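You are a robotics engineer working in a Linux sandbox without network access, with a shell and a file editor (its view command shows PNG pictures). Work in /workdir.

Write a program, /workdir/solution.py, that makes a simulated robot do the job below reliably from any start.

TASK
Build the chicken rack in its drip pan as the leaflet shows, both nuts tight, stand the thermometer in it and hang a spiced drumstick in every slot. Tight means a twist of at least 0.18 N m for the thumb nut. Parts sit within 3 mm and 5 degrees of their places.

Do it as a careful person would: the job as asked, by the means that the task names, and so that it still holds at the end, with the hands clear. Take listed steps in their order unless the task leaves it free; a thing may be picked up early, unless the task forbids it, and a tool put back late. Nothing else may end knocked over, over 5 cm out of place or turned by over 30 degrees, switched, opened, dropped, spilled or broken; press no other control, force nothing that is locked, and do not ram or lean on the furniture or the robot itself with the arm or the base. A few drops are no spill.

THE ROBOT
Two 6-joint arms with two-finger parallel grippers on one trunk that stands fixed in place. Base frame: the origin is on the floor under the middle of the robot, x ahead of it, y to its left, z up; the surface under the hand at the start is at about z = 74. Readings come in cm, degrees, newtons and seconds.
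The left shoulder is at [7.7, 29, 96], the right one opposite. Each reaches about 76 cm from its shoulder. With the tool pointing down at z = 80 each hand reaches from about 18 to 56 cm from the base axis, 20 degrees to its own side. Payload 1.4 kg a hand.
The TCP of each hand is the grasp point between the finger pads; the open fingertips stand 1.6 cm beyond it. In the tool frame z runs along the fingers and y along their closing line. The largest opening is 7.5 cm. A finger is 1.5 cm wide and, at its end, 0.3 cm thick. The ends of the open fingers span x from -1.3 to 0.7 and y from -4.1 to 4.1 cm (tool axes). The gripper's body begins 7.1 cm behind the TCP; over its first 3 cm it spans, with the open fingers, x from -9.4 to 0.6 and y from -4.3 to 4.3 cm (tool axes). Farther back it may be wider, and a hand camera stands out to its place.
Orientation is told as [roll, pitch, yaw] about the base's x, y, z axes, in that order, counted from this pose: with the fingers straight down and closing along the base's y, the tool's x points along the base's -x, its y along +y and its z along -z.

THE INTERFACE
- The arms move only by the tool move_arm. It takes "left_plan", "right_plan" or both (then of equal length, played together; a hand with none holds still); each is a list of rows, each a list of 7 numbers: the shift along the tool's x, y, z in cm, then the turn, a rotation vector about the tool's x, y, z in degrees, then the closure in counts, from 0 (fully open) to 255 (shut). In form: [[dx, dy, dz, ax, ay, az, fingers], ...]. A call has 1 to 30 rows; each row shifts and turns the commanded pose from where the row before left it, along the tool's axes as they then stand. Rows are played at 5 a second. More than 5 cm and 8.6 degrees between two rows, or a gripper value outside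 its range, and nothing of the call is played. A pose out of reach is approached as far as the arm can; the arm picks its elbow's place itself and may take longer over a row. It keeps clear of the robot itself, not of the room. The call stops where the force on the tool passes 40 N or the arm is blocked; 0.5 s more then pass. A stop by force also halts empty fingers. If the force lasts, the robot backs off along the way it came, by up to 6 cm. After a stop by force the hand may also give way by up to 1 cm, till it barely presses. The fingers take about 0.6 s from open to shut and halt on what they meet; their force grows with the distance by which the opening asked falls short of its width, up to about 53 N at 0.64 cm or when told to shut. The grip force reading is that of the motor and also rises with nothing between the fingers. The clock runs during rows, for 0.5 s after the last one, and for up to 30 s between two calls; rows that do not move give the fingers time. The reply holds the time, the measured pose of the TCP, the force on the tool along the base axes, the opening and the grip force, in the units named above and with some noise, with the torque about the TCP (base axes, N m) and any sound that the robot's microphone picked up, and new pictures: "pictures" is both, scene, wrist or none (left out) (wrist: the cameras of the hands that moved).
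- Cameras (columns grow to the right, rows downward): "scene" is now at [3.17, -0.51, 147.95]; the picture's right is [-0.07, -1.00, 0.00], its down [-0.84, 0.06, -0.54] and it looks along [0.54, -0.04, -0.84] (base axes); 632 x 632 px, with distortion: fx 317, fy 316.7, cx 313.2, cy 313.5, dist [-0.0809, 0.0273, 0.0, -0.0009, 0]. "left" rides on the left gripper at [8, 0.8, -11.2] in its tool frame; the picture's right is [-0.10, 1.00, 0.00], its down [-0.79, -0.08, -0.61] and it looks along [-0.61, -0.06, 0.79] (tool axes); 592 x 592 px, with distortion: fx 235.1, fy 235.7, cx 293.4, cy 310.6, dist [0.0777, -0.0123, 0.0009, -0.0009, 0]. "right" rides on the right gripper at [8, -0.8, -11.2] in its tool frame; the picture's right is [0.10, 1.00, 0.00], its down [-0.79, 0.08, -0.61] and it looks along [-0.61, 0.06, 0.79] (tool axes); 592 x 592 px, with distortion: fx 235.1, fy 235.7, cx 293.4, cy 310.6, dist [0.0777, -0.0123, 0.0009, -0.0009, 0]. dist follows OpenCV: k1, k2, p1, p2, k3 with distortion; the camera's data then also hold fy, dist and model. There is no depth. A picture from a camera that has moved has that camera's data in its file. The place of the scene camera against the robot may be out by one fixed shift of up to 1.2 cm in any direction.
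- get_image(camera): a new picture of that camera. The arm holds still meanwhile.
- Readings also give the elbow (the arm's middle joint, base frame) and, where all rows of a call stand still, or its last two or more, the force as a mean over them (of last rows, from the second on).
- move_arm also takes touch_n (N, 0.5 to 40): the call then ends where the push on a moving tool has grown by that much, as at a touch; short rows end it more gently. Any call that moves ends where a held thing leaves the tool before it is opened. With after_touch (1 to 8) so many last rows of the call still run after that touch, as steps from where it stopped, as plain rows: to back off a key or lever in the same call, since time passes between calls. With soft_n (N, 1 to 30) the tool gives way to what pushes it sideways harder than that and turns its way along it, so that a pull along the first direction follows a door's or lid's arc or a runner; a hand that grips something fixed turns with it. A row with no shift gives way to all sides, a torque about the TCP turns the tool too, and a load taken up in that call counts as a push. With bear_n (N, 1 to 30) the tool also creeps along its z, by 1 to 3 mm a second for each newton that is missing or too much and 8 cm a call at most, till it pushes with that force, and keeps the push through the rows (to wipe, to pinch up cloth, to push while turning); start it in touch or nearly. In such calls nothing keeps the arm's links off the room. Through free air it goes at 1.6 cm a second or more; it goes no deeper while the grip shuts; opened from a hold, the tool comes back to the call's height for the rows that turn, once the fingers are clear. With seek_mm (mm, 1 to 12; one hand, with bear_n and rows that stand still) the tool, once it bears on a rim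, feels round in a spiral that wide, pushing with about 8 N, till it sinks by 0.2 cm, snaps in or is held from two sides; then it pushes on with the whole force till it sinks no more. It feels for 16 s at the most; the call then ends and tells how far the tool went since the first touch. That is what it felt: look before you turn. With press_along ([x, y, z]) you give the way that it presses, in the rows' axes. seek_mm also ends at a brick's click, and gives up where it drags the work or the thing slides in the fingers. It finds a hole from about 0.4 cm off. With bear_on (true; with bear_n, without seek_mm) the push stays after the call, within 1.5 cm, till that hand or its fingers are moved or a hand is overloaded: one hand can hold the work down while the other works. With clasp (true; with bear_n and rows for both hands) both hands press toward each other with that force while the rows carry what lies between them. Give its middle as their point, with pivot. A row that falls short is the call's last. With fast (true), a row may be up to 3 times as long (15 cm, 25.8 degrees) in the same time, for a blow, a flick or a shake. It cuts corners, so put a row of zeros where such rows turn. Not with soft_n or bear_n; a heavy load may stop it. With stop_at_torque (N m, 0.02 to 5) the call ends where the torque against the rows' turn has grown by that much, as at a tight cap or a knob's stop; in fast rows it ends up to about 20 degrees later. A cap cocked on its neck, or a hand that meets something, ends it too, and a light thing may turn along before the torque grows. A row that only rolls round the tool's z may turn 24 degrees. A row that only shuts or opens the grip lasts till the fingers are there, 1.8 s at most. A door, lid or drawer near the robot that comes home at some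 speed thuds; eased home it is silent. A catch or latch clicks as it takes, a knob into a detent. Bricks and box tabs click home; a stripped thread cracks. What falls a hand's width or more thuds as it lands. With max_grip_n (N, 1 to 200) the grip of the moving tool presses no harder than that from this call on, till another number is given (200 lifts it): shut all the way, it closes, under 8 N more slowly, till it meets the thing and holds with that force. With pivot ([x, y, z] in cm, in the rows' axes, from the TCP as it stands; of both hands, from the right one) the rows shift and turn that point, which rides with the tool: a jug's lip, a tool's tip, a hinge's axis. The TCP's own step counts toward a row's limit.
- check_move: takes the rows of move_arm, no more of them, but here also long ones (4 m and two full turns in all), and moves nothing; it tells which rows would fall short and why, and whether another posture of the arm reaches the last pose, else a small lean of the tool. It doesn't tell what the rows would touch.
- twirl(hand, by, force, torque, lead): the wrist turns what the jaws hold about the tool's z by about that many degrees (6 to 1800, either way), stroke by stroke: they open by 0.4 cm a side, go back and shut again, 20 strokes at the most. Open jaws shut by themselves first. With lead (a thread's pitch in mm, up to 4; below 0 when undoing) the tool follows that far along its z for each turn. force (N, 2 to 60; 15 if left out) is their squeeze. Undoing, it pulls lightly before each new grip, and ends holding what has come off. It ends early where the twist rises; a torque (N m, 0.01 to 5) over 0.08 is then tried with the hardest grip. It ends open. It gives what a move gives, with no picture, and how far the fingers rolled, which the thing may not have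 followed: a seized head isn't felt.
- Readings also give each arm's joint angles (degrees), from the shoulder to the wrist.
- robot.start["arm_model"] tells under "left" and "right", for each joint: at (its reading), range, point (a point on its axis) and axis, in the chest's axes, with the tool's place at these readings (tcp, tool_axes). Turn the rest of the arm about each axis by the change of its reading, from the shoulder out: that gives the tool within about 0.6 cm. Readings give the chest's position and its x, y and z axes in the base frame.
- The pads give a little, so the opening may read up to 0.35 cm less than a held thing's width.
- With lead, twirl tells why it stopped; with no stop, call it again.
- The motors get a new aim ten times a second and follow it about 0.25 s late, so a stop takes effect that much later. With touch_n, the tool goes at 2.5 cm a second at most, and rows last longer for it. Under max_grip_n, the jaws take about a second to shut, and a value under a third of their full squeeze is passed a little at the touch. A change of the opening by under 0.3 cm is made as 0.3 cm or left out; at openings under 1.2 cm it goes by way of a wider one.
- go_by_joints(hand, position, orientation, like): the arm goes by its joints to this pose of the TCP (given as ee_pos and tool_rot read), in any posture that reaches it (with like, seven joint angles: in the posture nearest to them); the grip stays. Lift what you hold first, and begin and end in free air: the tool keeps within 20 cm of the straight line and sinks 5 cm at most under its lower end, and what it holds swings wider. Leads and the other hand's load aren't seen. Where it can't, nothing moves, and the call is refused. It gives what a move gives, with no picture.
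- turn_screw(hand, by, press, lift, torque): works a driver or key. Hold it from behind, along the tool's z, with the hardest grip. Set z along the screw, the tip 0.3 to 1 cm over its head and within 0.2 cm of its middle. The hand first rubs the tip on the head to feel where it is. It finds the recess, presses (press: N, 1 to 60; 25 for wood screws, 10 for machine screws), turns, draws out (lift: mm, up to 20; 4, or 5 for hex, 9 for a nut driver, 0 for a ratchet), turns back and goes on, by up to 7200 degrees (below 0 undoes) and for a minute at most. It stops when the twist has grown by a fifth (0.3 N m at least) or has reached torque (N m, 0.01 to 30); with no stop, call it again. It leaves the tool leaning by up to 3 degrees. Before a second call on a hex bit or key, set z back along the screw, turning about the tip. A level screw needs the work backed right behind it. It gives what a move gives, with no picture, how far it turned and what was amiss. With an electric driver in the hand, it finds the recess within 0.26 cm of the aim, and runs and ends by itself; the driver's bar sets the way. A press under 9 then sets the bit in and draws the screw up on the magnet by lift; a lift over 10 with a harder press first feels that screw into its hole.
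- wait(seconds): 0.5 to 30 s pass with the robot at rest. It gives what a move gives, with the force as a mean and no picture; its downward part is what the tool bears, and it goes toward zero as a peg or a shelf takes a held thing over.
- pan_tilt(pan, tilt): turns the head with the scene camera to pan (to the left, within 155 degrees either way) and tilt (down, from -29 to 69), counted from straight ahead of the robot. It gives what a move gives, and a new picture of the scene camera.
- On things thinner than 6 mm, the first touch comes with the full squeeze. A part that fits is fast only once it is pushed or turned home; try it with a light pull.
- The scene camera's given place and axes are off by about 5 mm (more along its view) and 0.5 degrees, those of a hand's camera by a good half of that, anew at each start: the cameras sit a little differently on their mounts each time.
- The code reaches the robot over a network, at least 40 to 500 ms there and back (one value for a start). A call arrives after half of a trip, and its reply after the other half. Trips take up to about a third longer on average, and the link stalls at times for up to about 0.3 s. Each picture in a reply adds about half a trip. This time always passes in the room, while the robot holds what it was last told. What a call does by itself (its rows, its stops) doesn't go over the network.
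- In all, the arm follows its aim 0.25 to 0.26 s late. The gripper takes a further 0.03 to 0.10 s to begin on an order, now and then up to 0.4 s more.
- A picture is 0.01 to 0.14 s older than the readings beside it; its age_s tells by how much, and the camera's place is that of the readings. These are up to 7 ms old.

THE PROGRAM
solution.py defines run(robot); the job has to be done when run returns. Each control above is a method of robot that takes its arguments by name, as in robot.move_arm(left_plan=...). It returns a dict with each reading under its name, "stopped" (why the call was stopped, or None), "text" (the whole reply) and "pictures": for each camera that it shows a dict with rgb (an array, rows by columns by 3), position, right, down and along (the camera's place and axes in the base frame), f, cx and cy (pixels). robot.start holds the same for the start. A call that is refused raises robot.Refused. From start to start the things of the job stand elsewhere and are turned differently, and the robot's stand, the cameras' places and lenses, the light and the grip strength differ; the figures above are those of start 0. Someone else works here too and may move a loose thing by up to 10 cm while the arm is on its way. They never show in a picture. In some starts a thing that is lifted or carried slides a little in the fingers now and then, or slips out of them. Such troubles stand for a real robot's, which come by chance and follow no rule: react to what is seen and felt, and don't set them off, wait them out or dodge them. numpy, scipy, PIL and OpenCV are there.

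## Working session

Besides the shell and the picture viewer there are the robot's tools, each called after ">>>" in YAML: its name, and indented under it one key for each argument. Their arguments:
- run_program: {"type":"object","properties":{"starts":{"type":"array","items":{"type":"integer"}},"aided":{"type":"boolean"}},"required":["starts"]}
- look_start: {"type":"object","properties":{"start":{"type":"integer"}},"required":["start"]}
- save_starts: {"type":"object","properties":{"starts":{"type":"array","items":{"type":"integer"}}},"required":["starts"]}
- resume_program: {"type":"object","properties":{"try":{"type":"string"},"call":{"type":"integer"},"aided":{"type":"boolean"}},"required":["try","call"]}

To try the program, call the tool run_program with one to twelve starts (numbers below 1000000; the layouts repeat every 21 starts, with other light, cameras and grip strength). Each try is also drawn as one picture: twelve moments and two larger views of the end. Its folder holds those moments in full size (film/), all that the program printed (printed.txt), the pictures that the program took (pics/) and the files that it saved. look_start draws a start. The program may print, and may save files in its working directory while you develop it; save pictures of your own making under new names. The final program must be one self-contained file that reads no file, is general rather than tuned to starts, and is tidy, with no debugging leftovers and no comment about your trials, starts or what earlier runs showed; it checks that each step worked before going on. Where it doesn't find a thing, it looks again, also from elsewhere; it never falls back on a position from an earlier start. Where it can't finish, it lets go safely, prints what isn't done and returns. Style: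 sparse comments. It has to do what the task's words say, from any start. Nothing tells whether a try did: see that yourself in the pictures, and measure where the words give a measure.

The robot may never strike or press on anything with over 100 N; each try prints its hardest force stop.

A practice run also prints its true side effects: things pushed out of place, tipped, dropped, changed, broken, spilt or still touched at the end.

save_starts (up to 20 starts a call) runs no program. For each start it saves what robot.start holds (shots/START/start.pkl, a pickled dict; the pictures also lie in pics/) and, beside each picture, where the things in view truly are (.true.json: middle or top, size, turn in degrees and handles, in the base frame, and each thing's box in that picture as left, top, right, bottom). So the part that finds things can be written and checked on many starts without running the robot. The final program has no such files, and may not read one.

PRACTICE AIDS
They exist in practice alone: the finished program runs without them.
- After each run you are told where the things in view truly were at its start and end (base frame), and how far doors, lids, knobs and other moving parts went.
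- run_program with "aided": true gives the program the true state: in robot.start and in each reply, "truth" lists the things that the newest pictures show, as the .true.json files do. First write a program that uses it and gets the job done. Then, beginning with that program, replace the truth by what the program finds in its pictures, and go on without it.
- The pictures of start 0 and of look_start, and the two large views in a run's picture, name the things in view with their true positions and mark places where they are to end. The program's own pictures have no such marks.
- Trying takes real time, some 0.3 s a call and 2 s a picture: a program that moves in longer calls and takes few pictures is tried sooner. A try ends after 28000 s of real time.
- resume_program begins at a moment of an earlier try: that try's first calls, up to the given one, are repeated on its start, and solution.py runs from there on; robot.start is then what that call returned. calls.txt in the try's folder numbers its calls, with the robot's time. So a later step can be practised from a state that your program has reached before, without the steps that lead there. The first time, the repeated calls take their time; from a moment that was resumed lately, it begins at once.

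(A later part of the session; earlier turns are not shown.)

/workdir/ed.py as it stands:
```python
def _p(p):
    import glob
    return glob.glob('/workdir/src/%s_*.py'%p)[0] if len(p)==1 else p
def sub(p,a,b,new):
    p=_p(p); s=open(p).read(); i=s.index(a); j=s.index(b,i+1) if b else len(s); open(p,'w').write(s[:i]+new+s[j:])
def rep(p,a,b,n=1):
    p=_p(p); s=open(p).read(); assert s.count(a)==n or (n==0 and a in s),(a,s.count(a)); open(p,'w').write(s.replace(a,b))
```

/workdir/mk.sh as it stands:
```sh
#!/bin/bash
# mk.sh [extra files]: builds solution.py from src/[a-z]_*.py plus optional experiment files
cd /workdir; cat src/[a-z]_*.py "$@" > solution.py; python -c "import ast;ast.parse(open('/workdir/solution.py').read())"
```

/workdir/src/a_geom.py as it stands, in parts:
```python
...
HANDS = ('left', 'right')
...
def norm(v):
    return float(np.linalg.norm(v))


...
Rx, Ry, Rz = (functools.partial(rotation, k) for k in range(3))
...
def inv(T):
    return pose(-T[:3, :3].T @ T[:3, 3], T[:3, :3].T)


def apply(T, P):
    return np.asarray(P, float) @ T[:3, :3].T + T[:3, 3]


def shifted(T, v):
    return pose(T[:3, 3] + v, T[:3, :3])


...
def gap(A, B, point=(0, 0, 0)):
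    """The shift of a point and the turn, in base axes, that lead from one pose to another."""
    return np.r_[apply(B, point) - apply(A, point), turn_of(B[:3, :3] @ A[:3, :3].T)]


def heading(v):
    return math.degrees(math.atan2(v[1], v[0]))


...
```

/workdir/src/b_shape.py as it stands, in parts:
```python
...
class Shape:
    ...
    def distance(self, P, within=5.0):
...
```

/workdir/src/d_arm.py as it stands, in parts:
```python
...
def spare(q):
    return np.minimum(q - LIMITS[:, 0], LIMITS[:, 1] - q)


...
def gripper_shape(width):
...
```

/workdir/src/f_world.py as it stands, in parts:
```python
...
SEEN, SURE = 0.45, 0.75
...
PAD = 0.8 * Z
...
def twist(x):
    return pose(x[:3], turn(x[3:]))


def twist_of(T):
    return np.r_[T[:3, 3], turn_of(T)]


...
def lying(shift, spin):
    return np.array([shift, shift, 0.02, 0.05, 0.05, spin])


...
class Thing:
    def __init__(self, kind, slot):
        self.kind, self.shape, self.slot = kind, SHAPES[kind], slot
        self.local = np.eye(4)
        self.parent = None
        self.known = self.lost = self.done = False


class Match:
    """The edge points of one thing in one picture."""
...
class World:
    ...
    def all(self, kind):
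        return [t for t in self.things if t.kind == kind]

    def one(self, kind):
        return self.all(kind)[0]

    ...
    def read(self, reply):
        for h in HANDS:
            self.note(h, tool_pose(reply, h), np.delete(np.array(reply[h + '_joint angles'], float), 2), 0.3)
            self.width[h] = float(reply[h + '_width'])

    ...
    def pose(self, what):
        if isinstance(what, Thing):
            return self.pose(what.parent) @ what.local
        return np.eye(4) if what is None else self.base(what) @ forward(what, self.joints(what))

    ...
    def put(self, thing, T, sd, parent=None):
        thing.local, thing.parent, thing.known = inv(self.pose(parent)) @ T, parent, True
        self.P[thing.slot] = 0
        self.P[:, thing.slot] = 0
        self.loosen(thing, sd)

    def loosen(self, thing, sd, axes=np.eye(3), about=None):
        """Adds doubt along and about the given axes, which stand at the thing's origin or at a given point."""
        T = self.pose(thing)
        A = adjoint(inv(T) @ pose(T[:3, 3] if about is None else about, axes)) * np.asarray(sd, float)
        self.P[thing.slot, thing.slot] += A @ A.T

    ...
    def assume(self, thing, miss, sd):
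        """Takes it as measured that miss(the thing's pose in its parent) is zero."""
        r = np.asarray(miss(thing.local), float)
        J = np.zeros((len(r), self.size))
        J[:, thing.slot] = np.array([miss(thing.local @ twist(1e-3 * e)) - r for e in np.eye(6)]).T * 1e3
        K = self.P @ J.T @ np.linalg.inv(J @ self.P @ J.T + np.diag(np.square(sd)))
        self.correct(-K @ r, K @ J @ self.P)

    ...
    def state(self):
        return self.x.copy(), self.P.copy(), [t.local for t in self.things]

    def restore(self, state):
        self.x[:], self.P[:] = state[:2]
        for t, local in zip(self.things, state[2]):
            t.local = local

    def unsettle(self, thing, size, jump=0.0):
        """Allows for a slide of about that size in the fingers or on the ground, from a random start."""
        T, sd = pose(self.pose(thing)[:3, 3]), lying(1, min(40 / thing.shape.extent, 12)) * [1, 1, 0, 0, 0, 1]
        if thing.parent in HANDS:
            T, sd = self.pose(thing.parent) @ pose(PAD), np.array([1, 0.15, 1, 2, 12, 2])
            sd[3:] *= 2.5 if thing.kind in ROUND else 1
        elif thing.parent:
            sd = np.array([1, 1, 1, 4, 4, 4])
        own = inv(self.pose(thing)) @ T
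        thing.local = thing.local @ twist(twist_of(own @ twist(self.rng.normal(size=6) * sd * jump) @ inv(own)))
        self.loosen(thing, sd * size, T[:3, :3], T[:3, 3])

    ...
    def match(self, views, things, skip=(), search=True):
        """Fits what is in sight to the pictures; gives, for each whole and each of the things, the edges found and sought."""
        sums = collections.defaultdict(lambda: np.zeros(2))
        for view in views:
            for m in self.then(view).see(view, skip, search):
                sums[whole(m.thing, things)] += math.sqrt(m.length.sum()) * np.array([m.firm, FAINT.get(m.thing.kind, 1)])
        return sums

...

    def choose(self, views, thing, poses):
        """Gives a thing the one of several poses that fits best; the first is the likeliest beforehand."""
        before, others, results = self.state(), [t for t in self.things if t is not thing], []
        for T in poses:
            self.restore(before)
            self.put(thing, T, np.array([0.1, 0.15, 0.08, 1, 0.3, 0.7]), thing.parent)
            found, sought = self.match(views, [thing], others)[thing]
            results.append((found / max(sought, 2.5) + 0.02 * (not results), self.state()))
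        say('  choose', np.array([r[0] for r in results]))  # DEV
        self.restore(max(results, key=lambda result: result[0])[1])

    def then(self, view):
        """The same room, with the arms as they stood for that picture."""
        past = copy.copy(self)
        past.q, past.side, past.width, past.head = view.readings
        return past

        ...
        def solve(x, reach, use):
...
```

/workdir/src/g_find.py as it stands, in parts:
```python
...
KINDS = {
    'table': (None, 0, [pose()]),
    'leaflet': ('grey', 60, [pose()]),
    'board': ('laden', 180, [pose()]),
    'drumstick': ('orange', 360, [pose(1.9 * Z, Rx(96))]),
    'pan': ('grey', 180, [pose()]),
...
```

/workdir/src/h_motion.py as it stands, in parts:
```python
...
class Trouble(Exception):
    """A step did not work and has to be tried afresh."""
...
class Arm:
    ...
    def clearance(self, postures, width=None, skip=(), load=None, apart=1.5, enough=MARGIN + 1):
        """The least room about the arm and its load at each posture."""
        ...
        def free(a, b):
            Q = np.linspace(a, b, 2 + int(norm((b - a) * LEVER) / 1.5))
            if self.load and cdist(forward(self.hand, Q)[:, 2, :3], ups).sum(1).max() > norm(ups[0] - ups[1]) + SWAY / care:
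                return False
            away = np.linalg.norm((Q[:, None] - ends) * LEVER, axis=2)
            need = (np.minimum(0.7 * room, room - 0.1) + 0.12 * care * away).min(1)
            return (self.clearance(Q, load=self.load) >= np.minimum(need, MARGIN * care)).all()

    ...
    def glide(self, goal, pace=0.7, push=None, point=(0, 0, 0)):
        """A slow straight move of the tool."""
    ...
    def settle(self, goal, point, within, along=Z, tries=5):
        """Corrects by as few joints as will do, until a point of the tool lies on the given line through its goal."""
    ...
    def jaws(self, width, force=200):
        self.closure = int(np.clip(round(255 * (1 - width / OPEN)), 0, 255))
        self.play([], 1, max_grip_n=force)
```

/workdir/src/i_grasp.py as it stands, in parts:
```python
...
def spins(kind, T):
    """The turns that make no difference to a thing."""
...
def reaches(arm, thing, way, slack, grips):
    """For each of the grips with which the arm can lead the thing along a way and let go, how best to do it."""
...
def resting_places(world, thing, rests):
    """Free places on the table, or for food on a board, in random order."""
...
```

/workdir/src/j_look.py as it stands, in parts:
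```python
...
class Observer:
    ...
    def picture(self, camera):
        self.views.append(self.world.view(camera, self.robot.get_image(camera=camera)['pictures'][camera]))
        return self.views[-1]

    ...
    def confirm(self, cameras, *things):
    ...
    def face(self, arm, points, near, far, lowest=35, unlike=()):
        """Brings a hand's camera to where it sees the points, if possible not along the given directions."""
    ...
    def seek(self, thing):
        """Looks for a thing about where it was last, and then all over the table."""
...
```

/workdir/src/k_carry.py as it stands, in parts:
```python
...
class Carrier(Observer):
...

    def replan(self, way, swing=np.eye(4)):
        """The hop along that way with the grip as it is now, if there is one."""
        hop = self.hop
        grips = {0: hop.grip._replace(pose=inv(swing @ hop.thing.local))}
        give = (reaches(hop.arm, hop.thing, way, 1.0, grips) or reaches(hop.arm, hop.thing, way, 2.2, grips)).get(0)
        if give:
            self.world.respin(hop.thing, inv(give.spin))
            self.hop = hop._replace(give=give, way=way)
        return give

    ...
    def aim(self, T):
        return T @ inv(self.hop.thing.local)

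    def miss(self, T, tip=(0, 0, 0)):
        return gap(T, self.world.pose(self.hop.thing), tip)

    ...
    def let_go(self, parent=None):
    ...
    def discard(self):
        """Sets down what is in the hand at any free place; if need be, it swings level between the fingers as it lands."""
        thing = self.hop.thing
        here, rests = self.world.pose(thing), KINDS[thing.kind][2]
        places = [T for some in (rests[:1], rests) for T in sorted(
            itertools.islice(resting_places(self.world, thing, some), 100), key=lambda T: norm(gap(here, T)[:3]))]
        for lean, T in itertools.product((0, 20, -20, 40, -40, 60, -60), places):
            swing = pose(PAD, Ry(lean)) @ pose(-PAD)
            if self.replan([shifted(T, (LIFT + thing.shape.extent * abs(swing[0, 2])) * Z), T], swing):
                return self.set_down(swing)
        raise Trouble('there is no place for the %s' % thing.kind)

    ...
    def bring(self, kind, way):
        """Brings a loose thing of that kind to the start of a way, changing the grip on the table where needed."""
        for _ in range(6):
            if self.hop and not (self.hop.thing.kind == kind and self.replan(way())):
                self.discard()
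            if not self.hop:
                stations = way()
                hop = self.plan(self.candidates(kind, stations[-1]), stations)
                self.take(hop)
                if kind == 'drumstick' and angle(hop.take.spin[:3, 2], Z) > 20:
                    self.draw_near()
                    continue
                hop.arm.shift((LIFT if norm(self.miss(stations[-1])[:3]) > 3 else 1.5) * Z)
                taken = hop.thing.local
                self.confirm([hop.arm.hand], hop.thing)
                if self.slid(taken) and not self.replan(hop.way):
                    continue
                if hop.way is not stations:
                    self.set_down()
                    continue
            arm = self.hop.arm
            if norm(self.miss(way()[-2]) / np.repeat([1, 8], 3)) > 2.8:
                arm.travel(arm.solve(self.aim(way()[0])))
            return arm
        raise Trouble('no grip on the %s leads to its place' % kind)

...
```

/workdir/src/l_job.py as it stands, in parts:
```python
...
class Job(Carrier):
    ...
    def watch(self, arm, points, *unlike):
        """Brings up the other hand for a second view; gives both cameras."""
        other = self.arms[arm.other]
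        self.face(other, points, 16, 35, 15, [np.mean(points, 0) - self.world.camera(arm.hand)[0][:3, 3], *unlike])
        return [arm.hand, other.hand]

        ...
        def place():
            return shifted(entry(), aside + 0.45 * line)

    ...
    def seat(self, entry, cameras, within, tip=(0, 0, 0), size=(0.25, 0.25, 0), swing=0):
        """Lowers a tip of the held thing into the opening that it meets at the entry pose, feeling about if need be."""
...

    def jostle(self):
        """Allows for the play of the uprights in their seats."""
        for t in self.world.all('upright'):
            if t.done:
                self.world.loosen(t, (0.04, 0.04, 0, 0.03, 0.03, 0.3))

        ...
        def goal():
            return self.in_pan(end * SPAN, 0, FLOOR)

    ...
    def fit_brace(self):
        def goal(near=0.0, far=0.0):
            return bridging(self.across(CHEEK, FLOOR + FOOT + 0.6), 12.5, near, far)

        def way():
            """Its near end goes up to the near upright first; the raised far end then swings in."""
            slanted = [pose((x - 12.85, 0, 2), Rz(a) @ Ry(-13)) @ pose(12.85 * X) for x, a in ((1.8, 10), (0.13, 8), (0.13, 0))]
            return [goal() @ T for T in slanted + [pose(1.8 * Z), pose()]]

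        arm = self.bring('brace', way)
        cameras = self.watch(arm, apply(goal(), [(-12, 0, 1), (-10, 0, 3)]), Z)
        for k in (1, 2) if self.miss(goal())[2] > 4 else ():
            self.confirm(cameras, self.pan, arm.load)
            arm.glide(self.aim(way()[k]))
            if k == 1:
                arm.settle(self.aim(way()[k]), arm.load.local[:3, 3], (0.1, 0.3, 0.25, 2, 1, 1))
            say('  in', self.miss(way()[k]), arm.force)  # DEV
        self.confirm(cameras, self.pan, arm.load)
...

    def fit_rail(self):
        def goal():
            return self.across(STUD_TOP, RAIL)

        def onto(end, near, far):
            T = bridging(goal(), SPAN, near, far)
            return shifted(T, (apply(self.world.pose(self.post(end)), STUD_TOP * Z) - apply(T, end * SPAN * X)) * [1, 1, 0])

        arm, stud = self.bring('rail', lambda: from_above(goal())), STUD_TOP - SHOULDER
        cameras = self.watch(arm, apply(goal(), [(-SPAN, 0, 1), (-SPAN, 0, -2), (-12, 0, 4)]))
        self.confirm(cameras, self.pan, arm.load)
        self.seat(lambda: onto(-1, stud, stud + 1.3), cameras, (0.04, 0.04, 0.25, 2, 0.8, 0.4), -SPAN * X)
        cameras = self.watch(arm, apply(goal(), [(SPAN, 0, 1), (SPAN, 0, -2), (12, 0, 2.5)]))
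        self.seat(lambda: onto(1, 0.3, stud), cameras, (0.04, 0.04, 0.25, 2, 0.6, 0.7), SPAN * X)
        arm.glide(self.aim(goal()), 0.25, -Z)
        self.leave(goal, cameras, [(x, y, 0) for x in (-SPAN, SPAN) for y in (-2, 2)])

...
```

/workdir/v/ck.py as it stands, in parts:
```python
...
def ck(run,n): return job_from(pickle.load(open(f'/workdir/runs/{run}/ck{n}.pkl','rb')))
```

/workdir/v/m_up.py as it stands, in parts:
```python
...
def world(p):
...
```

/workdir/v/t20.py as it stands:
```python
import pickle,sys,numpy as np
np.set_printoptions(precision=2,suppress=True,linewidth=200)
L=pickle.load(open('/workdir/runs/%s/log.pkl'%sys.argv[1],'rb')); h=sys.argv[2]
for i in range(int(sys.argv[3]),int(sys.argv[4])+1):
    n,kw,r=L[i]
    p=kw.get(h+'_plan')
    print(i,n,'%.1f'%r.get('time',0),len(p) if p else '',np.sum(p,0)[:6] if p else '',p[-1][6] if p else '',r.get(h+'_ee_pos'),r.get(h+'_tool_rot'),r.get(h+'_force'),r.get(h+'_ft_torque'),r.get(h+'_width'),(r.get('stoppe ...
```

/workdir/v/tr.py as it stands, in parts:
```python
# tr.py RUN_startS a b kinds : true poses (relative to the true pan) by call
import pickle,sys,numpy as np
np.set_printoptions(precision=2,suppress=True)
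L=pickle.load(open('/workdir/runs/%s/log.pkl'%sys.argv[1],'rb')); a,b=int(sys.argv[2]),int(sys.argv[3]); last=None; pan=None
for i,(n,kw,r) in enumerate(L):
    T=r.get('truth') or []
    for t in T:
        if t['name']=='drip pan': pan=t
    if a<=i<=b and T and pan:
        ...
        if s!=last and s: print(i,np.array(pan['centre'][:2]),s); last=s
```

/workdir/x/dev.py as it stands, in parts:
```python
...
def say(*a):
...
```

```bash
cd /workdir; cat src/i_grasp.py; sed -n '/^def upright/,/^def rail/p;/^def gripper_shape/,/^$/p' src/c_parts.py
```

```text
# ---------------------------------------------------------------- choosing grips

BACK = 4.5
Grip = collections.namedtuple('Grip', 'pose width cost')
Reach = collections.namedtuple('Reach', 'cost spin away opening')


def fan(point, closing, width, depths, cost, step=8):
    """Grips on one point from all sides; a depth says how far beyond the TCP that point lies."""
    first = -X if closing[2] else -Z
    for a in range(0, 360, step):
        z = turn(a * closing) @ first
        for y in (closing, -closing) if point[0] or point[1] else (closing,):
            for k, depth in enumerate(depths):
                yield Grip(pose(np.array(point) - depth * z, np.c_[np.cross(y, z), y, z]), width, cost + 0.4 * k)


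GRIPS = {kind: [grip for line in lines for grip in fan(*line)] for kind, lines in {
    'pan': [((15.75, 0, 1.5), X, 0.3, [1.1], 0)] + [((x, 7.75, 1.5), Y, 0.3, [1.1], 1) for x in (-9, 0, 9)],
    'upright': [((0, 0, 14.6), Y, 4.0, [0.5], 0.5), ((0, 0, 14.6), X, 2.2, [0.5], 0.5), ((0, 0, 11.5), Y, 2.2, [0.5], 0),
                ((0, 0, 11.5), X, 1.0, [0.5], 0), ((0, 0, 6), Y, 2.2, [0.7], 0)],
    'brace': [((x, 0, 0.1), Y, 1.2, [1.1, 1.3], x / 3) for x in (0, 3, 6, 9)],
    'rail': [((x, 0, 1.2), Y, 0.8, [0.9, 1.2], x / 2 - 1.5) for x in (3, 5.5, 8)] + [((0, 0, 1.4), Y, 2.0, [0.8, 1.1], 1)],
    'nut': [((0, 0, 1.2), Y, 2.85, [0.8, 1.1], 0, 4)],
    'thermometer': [((0, 0, 3.55), Y, 3.6, [0.8], 0), ((1.1, 0, 3.55), Z, 1.2, [1.1], 2)]
    + [((0, 0, z), Y, 0.34, [1.0], 2 - z / 3) for z in (1.5, -1, -3)],
    'drumstick': [((0, 0, KNOB), Y, 2.25, [0.8], 0), ((0, 0, SHANK), Y, 1.25, [0.9], 2)],
    'block': [((0, 0, 4), closing, 5.0, [0.7], 0) for closing in (X, Y, -X, -Y)],
}.items()}


def spins(kind, T):
    """The turns that make no difference to a thing."""
    if kind == 'block':
        return [pose()]
    if kind in ROUND:
        level = heading(T[2, :2])
        return [pose(R=Rz(level + a)) for a in range(0, 360, 12)]
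    return [pose(R=Rz(a) @ Rx(b)) for a in (0, 180) for b in ((0, 90, 180, 270) if kind == 'brace' else (0,))]


def strain(q):
    """A cost for postures near the joints' ends, where nothing is left for corrections."""
    tight = np.maximum(1 - spare(q) / [10, 10, 20, 10, 25, 15], 0)
    return 3 * (tight ** 2).sum(-1) + ramp(q[..., 2], STRETCHED + 4, STRETCHED - 6)


def reaches(arm, thing, way, slack, grips):
    """For each of the grips with which the arm can lead the thing along a way and let go, how best to do it."""
    if not grips:
        return {}
    T, carried = way[-1], np.array(way[:-1]) @ inv(way[-1])
    names, grips, turns = list(grips), list(grips.values()), np.array(spins(thing.kind, T))
    which = np.array(list(itertools.product(range(len(grips)), range(len(turns)))))
    tools = T @ turns[which[:, 1]] @ np.array([g.pose for g in grips])[which[:, 0]]
    keep = np.flatnonzero(tools[:, 2, 2] < 0.2)
    keep = np.repeat(keep[spare(arm.solve(tools[keep])).min(1) > 0], 3)
    which, tools = which[keep], tools[keep]
    back, across = -tools[:, :3, 2], tools[:, :3, 1]
    share = np.resize([0.5, 0, 1], len(keep))[:, None]
    away = unit((1 - share) * back + share * unit(Z - across[:, 2:] * across + 0.1 * back))
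    stations = np.repeat(tools[:, None], 3 + len(carried), 1)
    stations[:, :3, :3, 3] += away[:, None] * [[0], [BACK / 2], [BACK]]
    stations[:, 3:] = carried @ stations[:, 3:]
    Q = arm.solve(stations)
    widths, best = np.array([g.width for g in grips])[which[:, 0]], {}
    for width in np.unique(widths):
        rows = np.flatnonzero((widths == width) & (spare(Q).min((1, 2)) > 0))
        balls, room = gripper_shape(round(width + slack, 1)).balls, np.full(len(rows), 2.5)
        for k in range(Q.shape[1]):
            if len(rows):
                free = arm.clearance(Q[rows, k], width + slack, [thing], apart=0, enough=2.5) - 0.6 * (k == 2)
                if k < 3:
                    M = inv(T) @ stations[rows, k]
                    P = balls[:, :3] @ M[:, :3, :3].transpose(0, 2, 1) + M[:, None, :3, 3]
                    own = thing.shape.distance(P.reshape(-1, 3), np.tile(balls[:, 3] + 1, len(rows)))
                    own = (own.reshape(len(rows), -1) - balls[:, 3]).min(1)
                    free = np.minimum(free, np.maximum(own, 5 * own - 2.2))
                room = np.minimum(room, free)
                rows, room = rows[room > 0.5], room[room > 0.5]
        costs = strain(Q[rows]).max(1, initial=0) + 0.8 / room + 4 * across[rows, 2] ** 2 + 0.5 * (1 - back[rows, 2])
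        for row, cost in zip(rows, costs + arm.wariness(Q[rows, 0])):
            i, k = which[row]
            if names[i] not in best or cost < best[names[i]].cost - 0.02:
                best[names[i]] = Reach(cost, turns[k], away[row], width + slack)
    return best


def sweep(arm, nut, centre, grip, elbow=0):
    """The widest range of headings, high to low, through which the arm can turn a nut with that grip."""
    headings = np.arange(0, 360, 4)
    Q = arm.solve(np.array([pose(centre, R) for R in Rz(headings)]) @ grip)
    free, clear = (spare(Q) > [3, 3, 7, 3, 12, 5]).all(1) & (Q[:, 2] > elbow), np.ones(len(Q), bool)
    if free.any():
        clear[free] = arm.clearance(Q[free], 4.2, [nut], apart=0, enough=1) > 0.45
    free &= clear & np.roll(clear, 1) & np.roll(clear, -1)
    steps, i = max((np.roll(free, -i).argmin() - 1, i) for i in range(len(free)))
    return headings[i] + 4 * steps, headings[i]


def room_for(world, thing, T):
    """The least room between a thing in that pose and what else stands on the ground."""
    P, r = apply(T, thing.shape.balls[:, :3]), thing.shape.balls[:, 3]
    below = ('table', 'board') if (P[:, 2] - r).min() > TABLE + 0.6 else ('table',)
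    others = [t for t in world.things if t.known and thing not in (t, t.parent) and t.kind not in below]
    return min((t.shape.distance(apply(inv(world.pose(t)), P), r + 5) - r).min() for t in others)


def resting_places(world, thing, rests):
    """Free places on the table, or for food on a board, in random order."""
    rng, balls = world.rng, thing.shape.balls
    for k in range(9000):
        T = pose((rng.uniform(23, 58), rng.uniform(-55, 50), TABLE), Rz(rng.uniform(0, 360))) @ rests[k % len(rests)]
        P = apply(T, balls[:, :3])
        feet = (P[P[:, 2] - balls[:, 3] < TABLE + 0.4, None] + 1.3 * circle(6)).reshape(-1, 3)
        height = BOARD if thing.kind == 'drumstick' and k < 7000 else 0
        if on_table(world, np.r_[P, feet], 3).all() and (ground(world, feet) == TABLE + height).all():
            if room_for(world, thing, shifted(T, height * Z)) > 2.2:
                yield shifted(T, height * Z)
def upright_shape():
    s = Shape(0.3)
    s.plate(-1.4, 1.4, -5, 5, 0, FOOT)
    s.plate(-1.1, 1.1, -2, 2, SHOULDER - 0.4, SHOULDER)
    s.corners(rectangle(-0.5, 0.5, -1.1, 1.1), CHEEK, SHOULDER - 0.4, METAL)
    s.block(-0.5, 0.5, -1.1, 1.1, FOOT, SHOULDER - 0.4)
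    s.cylinder(0.25, SHOULDER, STUD_TOP, ANY)
    s.beads((0, 0, 15.2), (0, 0, 16.1), 2, 0.3)
    for a in (1, -1):
        for b in (1, -1):
            s.plate(a * 0.5, a * 1.4, b * 0.7, b * 1.1, FOOT, CHEEK, ANY)
        s.beads((a * 0.85, -4.5, 0.6), (a * 0.85, 4.5, 0.6), 9, 0.6)
        s.beads((0, a * 0.6, 2), (0, a * 0.6, 14), 10, 0.6)
        s.beads((a * 0.8, -1.7, 14.6), (a * 0.8, 1.7, 14.6), 3, 0.3)
    return s


def brace_shape():
    s = Shape(0.3, 0.03)
    s.plate(-12.85, 12.85, -0.6, 0.6, -0.6, 0.6)
    s.beads((-12.25, 0, 0), (12.25, 0, 0), 25, 0.6)
    return s


def rail_shape():
```

```bash
cd /workdir
cat v/ck.py; cat > v/t50.py <<'E'
exec(open('/workdir/v/ck.py').read())
j,w=ck('034_start44',263); t=j.hop.thing
print(t.local, j.hop.grip.pose)
P=list(resting_places(w,t,KINDS['brace'][2])); print(len(P)); print(np.array([[*T[:2,3],heading(T[:,0])] for T in P if T[1,3]<20]).round())
print([ (x.kind,w.pose(x)[:2,3].round()) for x in w.things if x.kind!='drumstick'])
E
v/py v/t50.py
```

```text
exec(open('/workdir/v/t30.py').read().split("if __"+"name__")[0])
def ck(run,n): return job_from(pickle.load(open(f'/workdir/runs/{run}/ck{n}.pkl','rb')))
[[-0.64  0.07 -0.76  3.01]
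 [-0.    1.    0.09 -0.04]
 [ 0.77  0.06 -0.64 -2.46]
 [ 0.    0.    0.    1.  ]] [[-0.85  0.    0.53  5.42]
 [ 0.    1.    0.    0.  ]
 [-0.53  0.   -0.85  1.03]
 [ 0.    0.    0.    1.  ]]
53
[[  37.  -45.  157.]
 [  46.  -48.  173.]
 [  30.  -41.  -42.]
 [  58.    9.   92.]
 [  37.  -44.  162.]
 [  31.  -42.  141.]
 [  37.  -47.  171.]
 [  33.  -43.  152.]
 [  33.  -44.  149.]
 [  57.   11.  -92.]
 [  37.  -46.  167.]
 [  49.  -48. -168.]
 [  53.  -47.   -2.]
 [  57.  -47. -179.]
 [  58.    1.   84.]
 [  55.  -49.   -9.]
 [  34.  -46.  174.]
 [  46.  -48.   -0.]
 [  50.  -49.  174.]
 [  39.  -45.  -19.]
 [  58.   20.   87.]
 [  36.  -44.  153.]
 [  46.  -50. -177.]
 [  56.  -46. -158.]
 [  55.  -49.   -7.]
 [  47.  -48.  178.]
 [  34.  -41.  -34.]]
[('pan', array([37., -6.])), ('upright', array([24., -5.])), ('upright', array([51., -6.])), ('brace', array([38., -4.])), ('rail', array([38., 32.])), ('nut', array([ 62., -32.])), ('nut', array([ 25., -50.])), ('thermometer', array([ 43., -36.])), ('board', array([ 39., -23.])), ('board', array([37., 16.])), ('block', array([ 49., -41.])), ('leaflet', array([64.,  1.])), ('table', array([52., -3.]))]
```

```bash
cd /workdir; cat > v/t50.py <<'E'
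exec(open('/workdir/v/ck.py').read())
for run,n in (('034_start44',263),('034_start18',576)):
  j,w=ck(run,n); t=j.hop.thing; arm=j.hop.arm; print(t.local)
  P=[T for T in resting_places(w,t,KINDS['brace'][2]) if T[1,3]<20][:6]
  for lean in (0,20,-20):
    swing = pose(PAD, Ry(lean)) @ pose(-PAD); G=inv(swing@t.local); out=[]
    for T in P:
        tools=T@np.array(spins('brace',T))@G; tools=tools[tools[:,2,2]<-.3]; Q=arm.solve(tools); i=np.argmax(spare(Q).min(1))
        M=inv(T)@tools[i]; b=gripper_shape(2.2).balls; own=(t.shape.distance(apply(M,b[:,:3]),b[:,3]+1)-b[:,3]).min()
        out.append('%.0f/%.2f/%.2f'%(spare(Q[i]).min(),arm.clearance(Q[i:i+1],2.2,[t],apart=0)[0],own))
    print(lean,out)
E
v/py v/t50.py; sed -n '/^def gripper_shape/,/return s/p' src/c_parts.py
```

```text
[[-0.64  0.07 -0.76  3.01]
 [-0.    1.    0.09 -0.04]
 [ 0.77  0.06 -0.64 -2.46]
 [ 0.    0.    0.    1.  ]]
0 ['1/0.18/-0.99', '30/0.18/-0.99', '-17/0.11/-0.99', '-10/-1.85/-0.99', '1/0.18/-0.99', '-15/0.18/-0.99']
20 ['-14/-2.23/-0.86', '15/-2.23/-0.86', '-41/-4.28/-0.86', '-10/-3.32/-0.86', '-13/-2.23/-0.86', '-38/-3.87/-0.86']
-20 ['21/0.15/0.64', '52/0.15/0.64', '0/0.15/0.64', '-10/-2.19/0.64', '20/0.15/0.64', '3/0.15/0.64']
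[[-0.84  0.02 -0.55  4.16]
 [-0.    1.    0.04 -0.02]
 [ 0.55  0.03 -0.84 -1.48]
 [ 0.    0.    0.    1.  ]]
0 ['43/0.37/0.70', '25/0.37/0.70']
20 ['25/-0.48/-1.67', '6/-0.48/-1.67']
-20 ['47/0.41/0.70', '50/0.40/0.70']
```

```bash
cd /workdir; cat > /tmp/e1.py <<'E'
exec(open('ed.py').read())
rep('f',"""        self.known = self.lost = self.done = False

""","""        self.known = self.lost = self.done = False
        self.free = np.ones(6)

""")
rep('f',"""        thing.local, thing.parent, thing.known = inv(self.pose(parent)) @ T, parent, True
""","""        thing.local, thing.parent, thing.known, thing.free = inv(self.pose(parent)) @ T, parent, True, np.ones(6)
""")
rep('f',"""axes)) * np.asarray(sd, float)
""","""axes)) * np.outer(thing.free, sd)
""")
rep('f',"""twist(twist_of(own @ twist(self.rng""","""twist(thing.free * twist_of(own @ twist(self.rng""")
sub('f','    def choose(','    def then(','''    def choose(self, views, thing, poses, bonus):
        """Gives a thing the one of several poses that fits best, the first with a bonus; tells its score and number."""
        before, others, results = self.state(), [t for t in self.things if t is not thing], []
        for k, T in enumerate(poses):
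            self.restore(before)
            self.put(thing, T, np.array([0.05, 0.15, 0.08, 1, 0.3, 0.7]), thing.parent)
            found, sought = self.match(views, [thing], others)[thing]
            results.append((found / max(sought, 2.5) + bonus * (k == 0), k, self.state()))
        say('  choose', np.array([r[0] for r in results]))  # DEV
        self.restore(max(results)[2])
        return max(results)[:2]

''')
sub('k','    def replan(','        if give:','''    def replan(self, way, swing=np.eye(4), raised=0.0):
        """The hop along that way with the grip as it is now, if there is one."""
        hop, clear = self.hop, [shifted(T, raised * Z) for T in way]
        grips = {0: hop.grip._replace(pose=inv(swing @ hop.thing.local))}
        give = (reaches(hop.arm, hop.thing, clear, 1.0, grips) or reaches(hop.arm, hop.thing, clear, 2.2, grips)).get(0)
''')
rep('k',"for lean, T in itertools.product((0, 20, -20, 40, -40, 60, -60), places):","for lean, raised, T in itertools.product((0, 20, -20, 40, -40, 60, -60), (0, 0.7), places):")
rep('k',"* Z), T], swing):","* Z), T], swing, raised):")
sub('l',"        arm = self.bring('brace', way)","    def fit_rail",'''        for post in self.world.all('upright') * bool(self.retrying):
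            self.review(post)
        arm = self.bring('brace', way)
        brace, outside = arm.load, self.miss(goal())[2] > 4
        if not outside:
            self.world.unsettle(brace, 0.2)
            self.world.assume(brace, lambda T: (inv(goal()) @ arm.tool @ T)[:1, 3], [0.03])
        # Between the uprights it cannot slide lengthwise, whatever the pictures suggest.
        brace.free[0] = outside
        cameras = self.watch(arm, apply(goal(), [(-12, 0, 1), (-10, 0, 3)]), Z)
        for k in (1, 2) if outside else ():
            self.confirm(cameras, self.pan, brace)
            arm.glide(self.aim(way()[k]))
            if k == 1:
                arm.settle(self.aim(way()[k]), brace.local[:3, 3], (0.1, 0.3, 0.25, 2, 1, 1))
                brace.free[0] = 0
            say('  in', self.miss(way()[k]), arm.force)  # DEV
        self.confirm(cameras, self.pan, brace)
        self.seat(lambda: goal(1.1, 2.2), cameras, (0.12, 0.07, 0.25, 2, 0.8, 0.7), -12.5 * X, (0, 0.3, 0))
        arm.glide(shifted(arm.tool, -0.7 * Z), 0.25, 0 * Z)

        # Loose between the fingers and led from side to side, it drops into its far cradle too.
        low = self.hop.give.spin @ self.hop.grip.pose
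        low = goal(0.2, 0.2) @ shifted(low, gap(low, inv(goal()) @ arm.tool, PAD)[0] * X)
        with contextlib.suppress(Dropped):
            arm.jaws(arm.width + 0.37)
        for y in (0.6, -0.6, 0.9, -0.9, 0):
            for _ in range(2):
                with contextlib.suppress(Dropped):
                    arm.glide(shifted(low, y * goal()[:3, 1]), 0.15, 0 * Z)
                    break
        self.let_go(self.pan)
        self.check_brace(brace, goal)

    def check_brace(self, brace, goal):
        """Tells from both sides whether each end lies in its cradle, on top of it or beside it."""
        self.world.put(brace, goal(), lying(0.1, 0.3), self.pan)
        for arm in sorted(self.arms.values(), key=lambda arm: -norm(gap(arm.tool, goal())[:3])):
            self.face(arm, apply(goal(), np.outer([-11, -6, 0, 6, 11], X)), 20, 35, 25, [X, Z])
        views = [self.picture(hand) for hand in HANDS]
        self.world.match(views, [], [brace])
        poses = [goal(near, far) @ pose((a + b) / 2 * Y, Rz(math.degrees((b - a) / 25)))
                 for (near, a), (far, b) in itertools.product([(0, 0), (1.1, 0), (0, 1.8), (0, -1.8)], repeat=2)]
        score, wrong = self.world.choose(views, brace, poses, 0.1 + 0.03 * self.retrying)
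        say('  left', *[gap(goal(), self.world.pose(brace), tip)[:3] for tip in (-12 * X, 12 * X)])  # DEV
        brace.free[0], brace.lost = 0, score < SEEN + 0.2
        if wrong or brace.lost:
            raise Trouble('the brace does not sit right')
        brace.done = True

''')
rep('l','''    def jostle(self):''','''    def review(self, thing):
        """Opens the step of a part again if it has been pushed out of its place."""
        before = thing.local
        self.seek(thing)
        thing.done &= bool(norm(gap(before, thing.local) / np.repeat([0.7, 5], 3)) < 1)
        if not thing.done:
            raise Trouble('the %s has left its place' % thing.kind)

    def jostle(self):''')
rep('k',"> 3 else 1.5) * Z)","> 3 else 1.8) * Z)")
E
python /tmp/e1.py && grep -n "1.8) \* Z\|2.8:" src/k_carry.py
```

```text
223:                hop.arm.shift((LIFT if norm(self.miss(stations[-1])[:3]) > 3 else 1.8) * Z)
232:            if norm(self.miss(way()[-2]) / np.repeat([1, 8], 3)) > 2.8:
```

```bash
cd /workdir; cat > /tmp/e1.py <<'E'
exec(open('ed.py').read())
sub('l',"        if not outside:\n","        # Between the uprights","")
sub('l',"        low = self.hop.give.spin","        with contextlib","""        low = shifted(arm.tool, goal()[:3, 1:3] @ (0.3 * Z - apply(inv(goal()) @ arm.tool, 1.2 * Z))[1:])
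""")
E
python /tmp/e1.py; ./mk.sh x/dev.py x/e.py; cat x/e.py; (time timeout 560 python v/fake.py 2) 2>&1 | tail -8; tail -25 /tmp/fake/dbg.txt | cut -c1-200
```

```text
def run(robot):
    r, j = begin(robot); t0=time.time(); steps=j.steps; j.steps=lambda: itertools.islice(steps(),3)
    try: j.work()
    except Exception: say(traceback.format_exc()); print(traceback.format_exc()[-100:])
    say('END',list(j.open_steps()),'sim',j.arms['right'].reply['time'],'wall',time.time()-t0); print('open:',len(j.open_steps()))
    r.save()
open: 0
147 1418 19.595521450042725

real	0m20.250s
user	0m21.247s
sys	0m0.093s
 134   down [-0.   -0.   -0.55 -0.    0.    0.  ] [-1.  -1.3  0.1] [0. 0. 1.]
 136 see rl inn 0.00 0.00 up9 br9 ra9 nu9 nu9 th9 bl9 ta9 d9999999999 | pa 1.00 moved 0.00/0.0 | up 1.00 moved 0.00/0.0
 136   seen [-0.   -0.   -0.55 -0.    0.    0.  ]
 142 see rl inn 0.00 0.00 up9 br9 ra9 nu9 nu9 th9 bl9 ta9 d9999999999 | pa 1.00 moved 0.00/0.0 | up 1.00 moved 0.00/0.0
 142   left [-0.01 -0.01 -0.  ] [-0.01 -0.01 -0.01] [-0.01 -0.01 -0.  ]
 142 STEP the brace 268 257
 142 PLAN brace 0s left w 1.2 2.8 at [40. 47. 76.] q [-28.  28. 131. -10.  84. -10.] to [44. -6. 77.] q [ 47.  52.  79.  25. 112.  41.] cost 1.5 1.3 5.2
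 151 see l inn 0.00 pa9 up9 up9 ra9 nu9 nu9 th9 bl9 ta9 d9999999999 | br 1.00 moved 0.00/0.0
 153 see l inn 0.00 pa9 up9 up9 ra9 nu9 nu9 th9 bl9 ta9 d9999999999 | br 1.00 moved 0.00/0.0
 155 see l inn 0.00 pa9 up9 up9 ra9 nu9 nu9 th9 bl9 ta9 d9999999999 | br 1.00 moved 0.00/0.0
 156 jaws (0, 200) 1.2 0.2
 158 see l inn 0.00 pa9 up9 up9 ra9 nu9 nu9 th9 bl9 ta9 d9999999999 | br 1.00 moved 0.00/0.0
 167 see lr inn 0.00 0.00 up9 up9 ra9 nu9 nu9 th9 bl9 ta9 d9999999999 | pa 1.00 moved 0.00/0.0 | br 1.00 moved 0.00/0.0
 168   in [-0.01  0.   -0.01  0.01  0.    0.  ] [-0.1  0.7  0.1]
 170 see lr inn 0.00 0.00 up9 up9 ra9 nu9 nu9 th9 bl9 ta9 d9999999999 | pa 1.00 moved 0.00/0.0 | br 1.00 moved 0.00/0.0
 171   in [-0.01  0.01  0.    0.01  0.    0.  ] [-0.1  0.7  0.1]
 173 see lr inn 0.00 0.00 up9 up9 ra9 nu9 nu9 th9 bl9 ta9 d9999999999 | pa 1.00 moved 0.00/0.0 | br 1.00 moved 0.00/0.0
 176 see lr inn 0.00 0.00 up9 up9 ra9 nu9 nu9 th9 bl9 ta9 d9999999999 | pa 1.00 moved 0.00/0.0 | br 1.00 moved 0.00/0.0
 176   over [-0.    0.    0.    0.01  0.01 -0.  ]
 177   down [-0.01  0.   -0.55  0.01  0.01 -0.  ] [-0.1  0.7  0.1] [0. 0. 1.]
 179 see lr inn 0.00 0.00 up9 up9 ra9 nu9 nu9 th9 bl9 ta9 d9999999999 | pa 1.00 moved 0.00/0.0 | br 1.00 moved 0.00/0.0
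 179   seen [-0.01  0.   -0.55  0.01  0.01 -0.  ]
 199   choose [1.1 1.  1.  1.  1.  1.  1.  1.  1.  1.  1.  1.  1.  1.  1.  1. ]
 199   left [0. 0. 0.] [0. 0. 0.]
 207 END [] sim 401 wall 19.586434841156006
```

```bash
cd /workdir; v/lg 034_start46 20 62 200; python v/tr.py 034_start46 20 62 upright,pan | cut -c1-170; grep -c touched runs/034_start*/dbg.txt | tr '\n' ' '
```

```text
 20 see r 0.20 d
 22 see r 0.22 d
 22 find block 6s 0.51(44,-46)
 22 find thermometer 9s 0.69(54,-50) 0.31(80,-54) 0.28(49,-50)
 22 find nut 5s 0.76(62,-36) 0.56(16,-40) 0.28(34,-30) 0.20(41,-31)
 22 STEP the far upright 66.8 45.0
 27 see r 0.35 | pa 0.88 0.02/0.0
 29 see r 0.23 | pa 0.80 0.02/0.0
 32 see r 0.17 | pa 0.80 0.01/0.0
 36 settle [-0.38 -0.19 -0.3] [-0.26 -0.15 -0.21] [0.21 0.06 0.22] [0.16 0.04 0.17] [0.03 -0.01 0.15]
 37 TEXT ['stopped in row 1 (right hand): the force on the tool passed its limit at 40 N (the readings are from after the stop); the commanded pose is now the measured one']
 37 TROUBLE stopped in row 1 (right hand): the force on the tool passed its limit at 40 N (the readings are from after the stop); the commanded pose is now the measured one ['place_pan2330', 'shift_pa
 40 STEP the far upright 107.1 45.0
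 50 see l 0.15 | pa 0.92 0.05/0.1
 52 see l 0.11 | pa 0.89 0.01/0.1
 54 see l 0.14 | pa 0.93 0.02/0.1
 55 jaws (0, 40) 0.28 35.5
 60 see l 0.25 | pa 0.91 0.29/0.1
 60 PLAN upright 0s right w 2.2 3.8 at [30. -46. 89.] q [0. 23. 129. 47. 144. -68.] to [51. -5. 89.] q [11. 54. 71. 52. 34. 95.] cost 0.6 0.8 2.0
20 [36.1 -5.2] pa [ 0.  0. 75.] y0.0 t0.0 up [-20.02 -36.38  82.2 ] y-4.0 t0.0 up [-12.4  -39.24  82.2 ] y-22.0 t0.0
37 [36.  -5.2] pa [ 0.  0. 75.] y0.0 t0.0 up [-19.28 -36.74  82.2 ] y-3.0 t0.0 up [-11.62 -39.47  82.2 ] y-21.0 t0.0
56 [38.6 -6.2] pa [ 0.  0. 75.] y0.0 t0.0 up [-21.08 -35.71  82.2 ] y-2.0 t0.0 up [-13.36 -38.31  82.2 ] y-20.0 t0.0
runs/034_start18/dbg.txt:59 runs/034_start25/dbg.txt:0 runs/034_start43/dbg.txt:2 runs/034_start44/dbg.txt:2 runs/034_start45/dbg.txt:0 runs/034_start46/dbg.txt:1 runs/034_start47/dbg.txt:0 runs/034_start51/dbg.txt:0 runs/034_start52/dbg.txt:2 runs/034_start54/dbg.txt:1 runs/034_start6/dbg.txt:4 runs/034_start61/dbg.txt:0 
```

```bash
cd /workdir; v/py v/t20.py 034_start46 right 30 40;  v/py v/t20.py 034_start46 left 53 57; v/py v/show.py 034_start46 500 29:right,0,0,1:120 32:right,0,0,1:80 54:left,0,0,1:80; grep -l "40 N" runs/03[0-4]_*/dbg.txt; grep -h "jaws (0, 40)" runs/03[0-4]_*/dbg.txt | tr '\n' ';'
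```

```text
30 move_arm 90.9 4 [-1.24 -1.26 -1.41  2.27 -1.47 -2.33] 190 [51.99, -3.17, 79.46] [-6.3, -43.4, 103.8] [0.8, 0.0, 0.1] [-0.02, 0.01, 0.0] 1.92 
31 move_arm 93.1 7 [ 2.3   1.3   3.32 -1.71  3.31  2.09] 190 [51.27, -2.5, 76.99] [-4.4, -42.3, 102.2] [0.0, 0.4, 0.6] [-0.02, 0.04, 0.02] 1.92 
32 get_image 0.0    None None None None None 
33 move_arm 95.5 6 [-0.8  -0.34 -1.32  0.61 -1.07 -1.8 ] 190 [51.34, -2.57, 77.09] [-4.8, -42.2, 102.9] [1.8, 0.1, 0.9] [-0.03, 0.06, 0.01] 1.92 
34 move_arm 97.4 6 [-0.79 -1.04 -0.51  1.32 -0.46 -0.49] 190 [51.88, -2.39, 77.66] [-6.3, -42.4, 103.8] [-1.6, -0.1, 0.5] [0.02, -0.03, -0.01] 1.92 
35 move_arm 99.4 6 [-0.04  0.04 -0.13  0.14 -0.03  0.03] 190 [51.79, -2.42, 77.56] [-6.0, -42.4, 103.7] [-1.2, 0.2, -0.3] [-0.01, -0.01, -0.01] 1.92 
36 move_arm 101.3 6 [ 0.23  0.31  0.17 -0.41  0.06  0.25] 190 [51.64, -2.51, 77.5] [-5.4, -42.3, 103.2] [0.2, -0.1, -0.3] [0.0, 0.02, 0.04] 1.92 
37 move_arm 102.6 1 [0. 0. 0. 0. 0. 0.] 255 [51.74, -2.54, 77.57] [-5.8, -42.0, 103.5] [0.0, 1.1, 0.7] [0.03, 0.06, -0.15] 0.32 stopped in row 
38 move_arm 103.8 1 [0. 0. 0. 0. 0. 0.] 203 [51.77, -2.59, 77.57] [-5.8, -42.0, 103.4] [0.8, -0.1, 0.3] [-0.03, -0.04, 0.0] 1.52 
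39 go_by_joints 104.8    [51.79, -2.62, 77.59] [-5.8, -42.0, 103.4] [0.5, 0.2, 0.1] [-0.03, 0.0, 0.02] 1.52 
40 move_arm 107.1 8 [-3.29 -1.19 -3.69  1.53 -0.56 -1.47] 203 [51.78, -2.8, 80.37] [-5.3, -41.9, 103.0] [0.1, 0.5, -1.8] [-0.01, 0.01, 0.02] 1.52 
53 move_arm 139.5 6 [ 0.64 -0.28  2.11  0.21  0.02  0.08] 190 [51.18, -3.38, 77.02] [3.4, -33.6, -82.0] [-2.4, 1.3, 0.8] [0.05, 0.03, -0.05] 1.84 
54 get_image 0.0    None None None None None 
55 move_arm 141.8 1 [0. 0. 0. 0. 0. 0.] 255 [51.27, -3.39, 77.04] [3.9, -33.4, -82.3] [-2.4, 3.4, 1.7] [-0.18, 0.11, -0.36] 0.28 
56 move_arm 144.8 11 [-0.86  4.2   0.39 -1.18 -1.24  0.99] 255 [54.25, -4.35, 77.02] [3.6, -34.0, -83.0] [-5.2, 1.6, 0.3] [-0.06, -0.08, -0.15] 0.28 
57 move_arm 145.7 1 [-0.44 -1.3  -0.41  2.07  0.41 -0.14] 255 [54.18, -4.46, 77.12] [3.5, -34.1, -83.0] [-2.3, 1.1, 0.2] [-0.09, -0.07, -0.09] 0.28 
runs/030_start3/dbg.txt
runs/033_start18/dbg.txt
runs/034_start46/dbg.txt
  33 jaws (0, 40) 0.27 46.6;  38 jaws (0, 40) 0.27 56.1;  35 jaws (0, 40) 0.28 36.7;  35 jaws (0, 40) 0.27 46.2;  32 jaws (0, 40) 0.29 36.6;  34 jaws (0, 40) 0.27 43.8;  33 jaws (0, 40) 0.28 49.6;  37 jaws (0, 40) 0.27 54.8;  31 jaws (0, 40) 0.29 37.1;  33 jaws (0, 40) 0.29 35.7;  50 jaws (0, 40) 0.29 37.0;  55 jaws (0, 40) 0.28 35.5;  36 jaws (0, 40) 0.29 33.5;  38 jaws (0, 40) 0.29 35.6;  29 jaws (0, 40) 0.28 59.0;
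```

View /workdir/v/a.png

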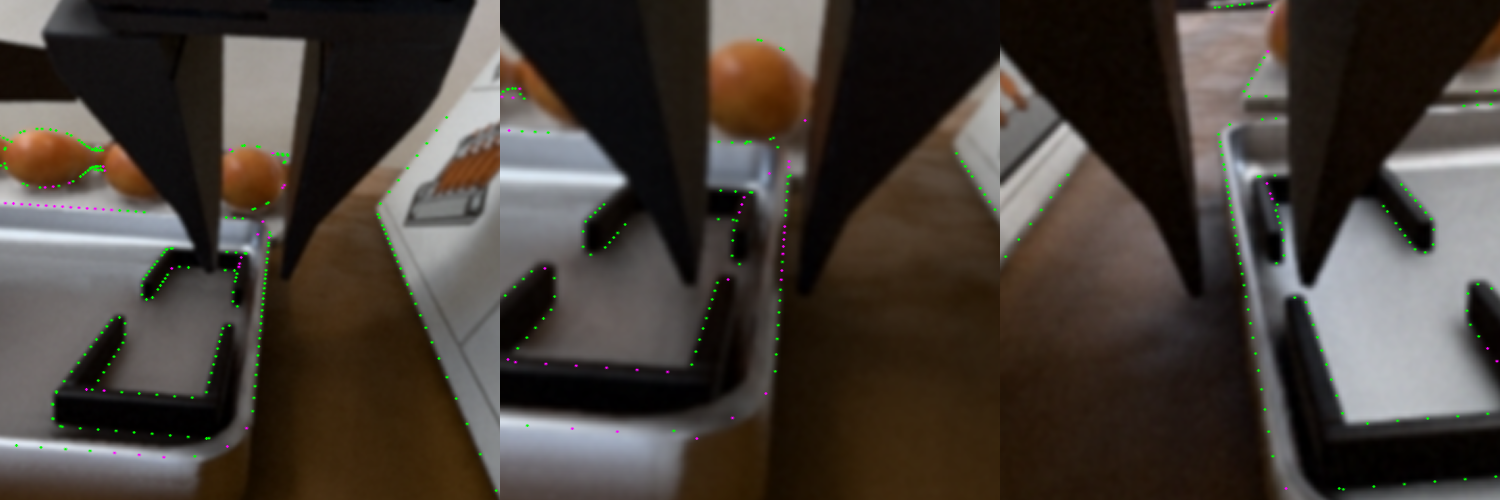

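```bash
cd /workdir; grep -h "TROUBLE.*passed its limit" runs/0[23]*/dbg.txt | sed 's/(the readings.*one//' | cut -c1-220; grep -il "passed its limit" runs/0[23]*/dbg.txt; ls runs/034_start46; grep -rn -i "hardest" runs/03*/*.txt | head
```

```text
 728 TROUBLE stopped in row 3 (right hand): the force on the tool passed its limit at 40 N  ['hang_drumstick2403', 'bring1996', 'take1926', 'travel1488', 'follow1479', 'play1436', 'call1415']
 375 TROUBLE stopped in row 3 (left hand): the force on the tool passed its limit at 40 N  ['fit_brace2297', 'seat2209', 'hover2198', 'settle1552', 'nudge1560', 'follow1509', 'play1467', 'call1442']
  37 TROUBLE stopped in row 1 (right hand): the force on the tool passed its limit at 40 N  ['place_pan2330', 'shift_pan2314', 'take2048', 'jaws1600', 'play1479', 'call1454']
runs/030_start3/dbg.txt
runs/033_start18/dbg.txt
runs/034_start46/dbg.txt
calls.txt
ck134.pkl
ck22.pkl
ck40.pkl
ck97.pkl
dbg.txt
film
film.png
log.pkl
pics
printed.txt
solution.py
```

```bash
cd /workdir; ./mk.sh x/dev.py x/full.py; cat x/full.py; mkdir -p old/r35 && cp src/* old/r35/; df -h /workdir | tail -1
```

```text
def run(robot):
    r, j = begin(robot); t0=time.time()
    try: j.work()
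    except Exception: say(traceback.format_exc()); print(traceback.format_exc()[-100:])
    say('END',list(j.open_steps()),'sim',j.arms['right'].reply['time'],'wall',time.time()-t0); print('open:',len(j.open_steps()))
    r.save()
/dev/vda        252G  7.8G   74G  10% /
```

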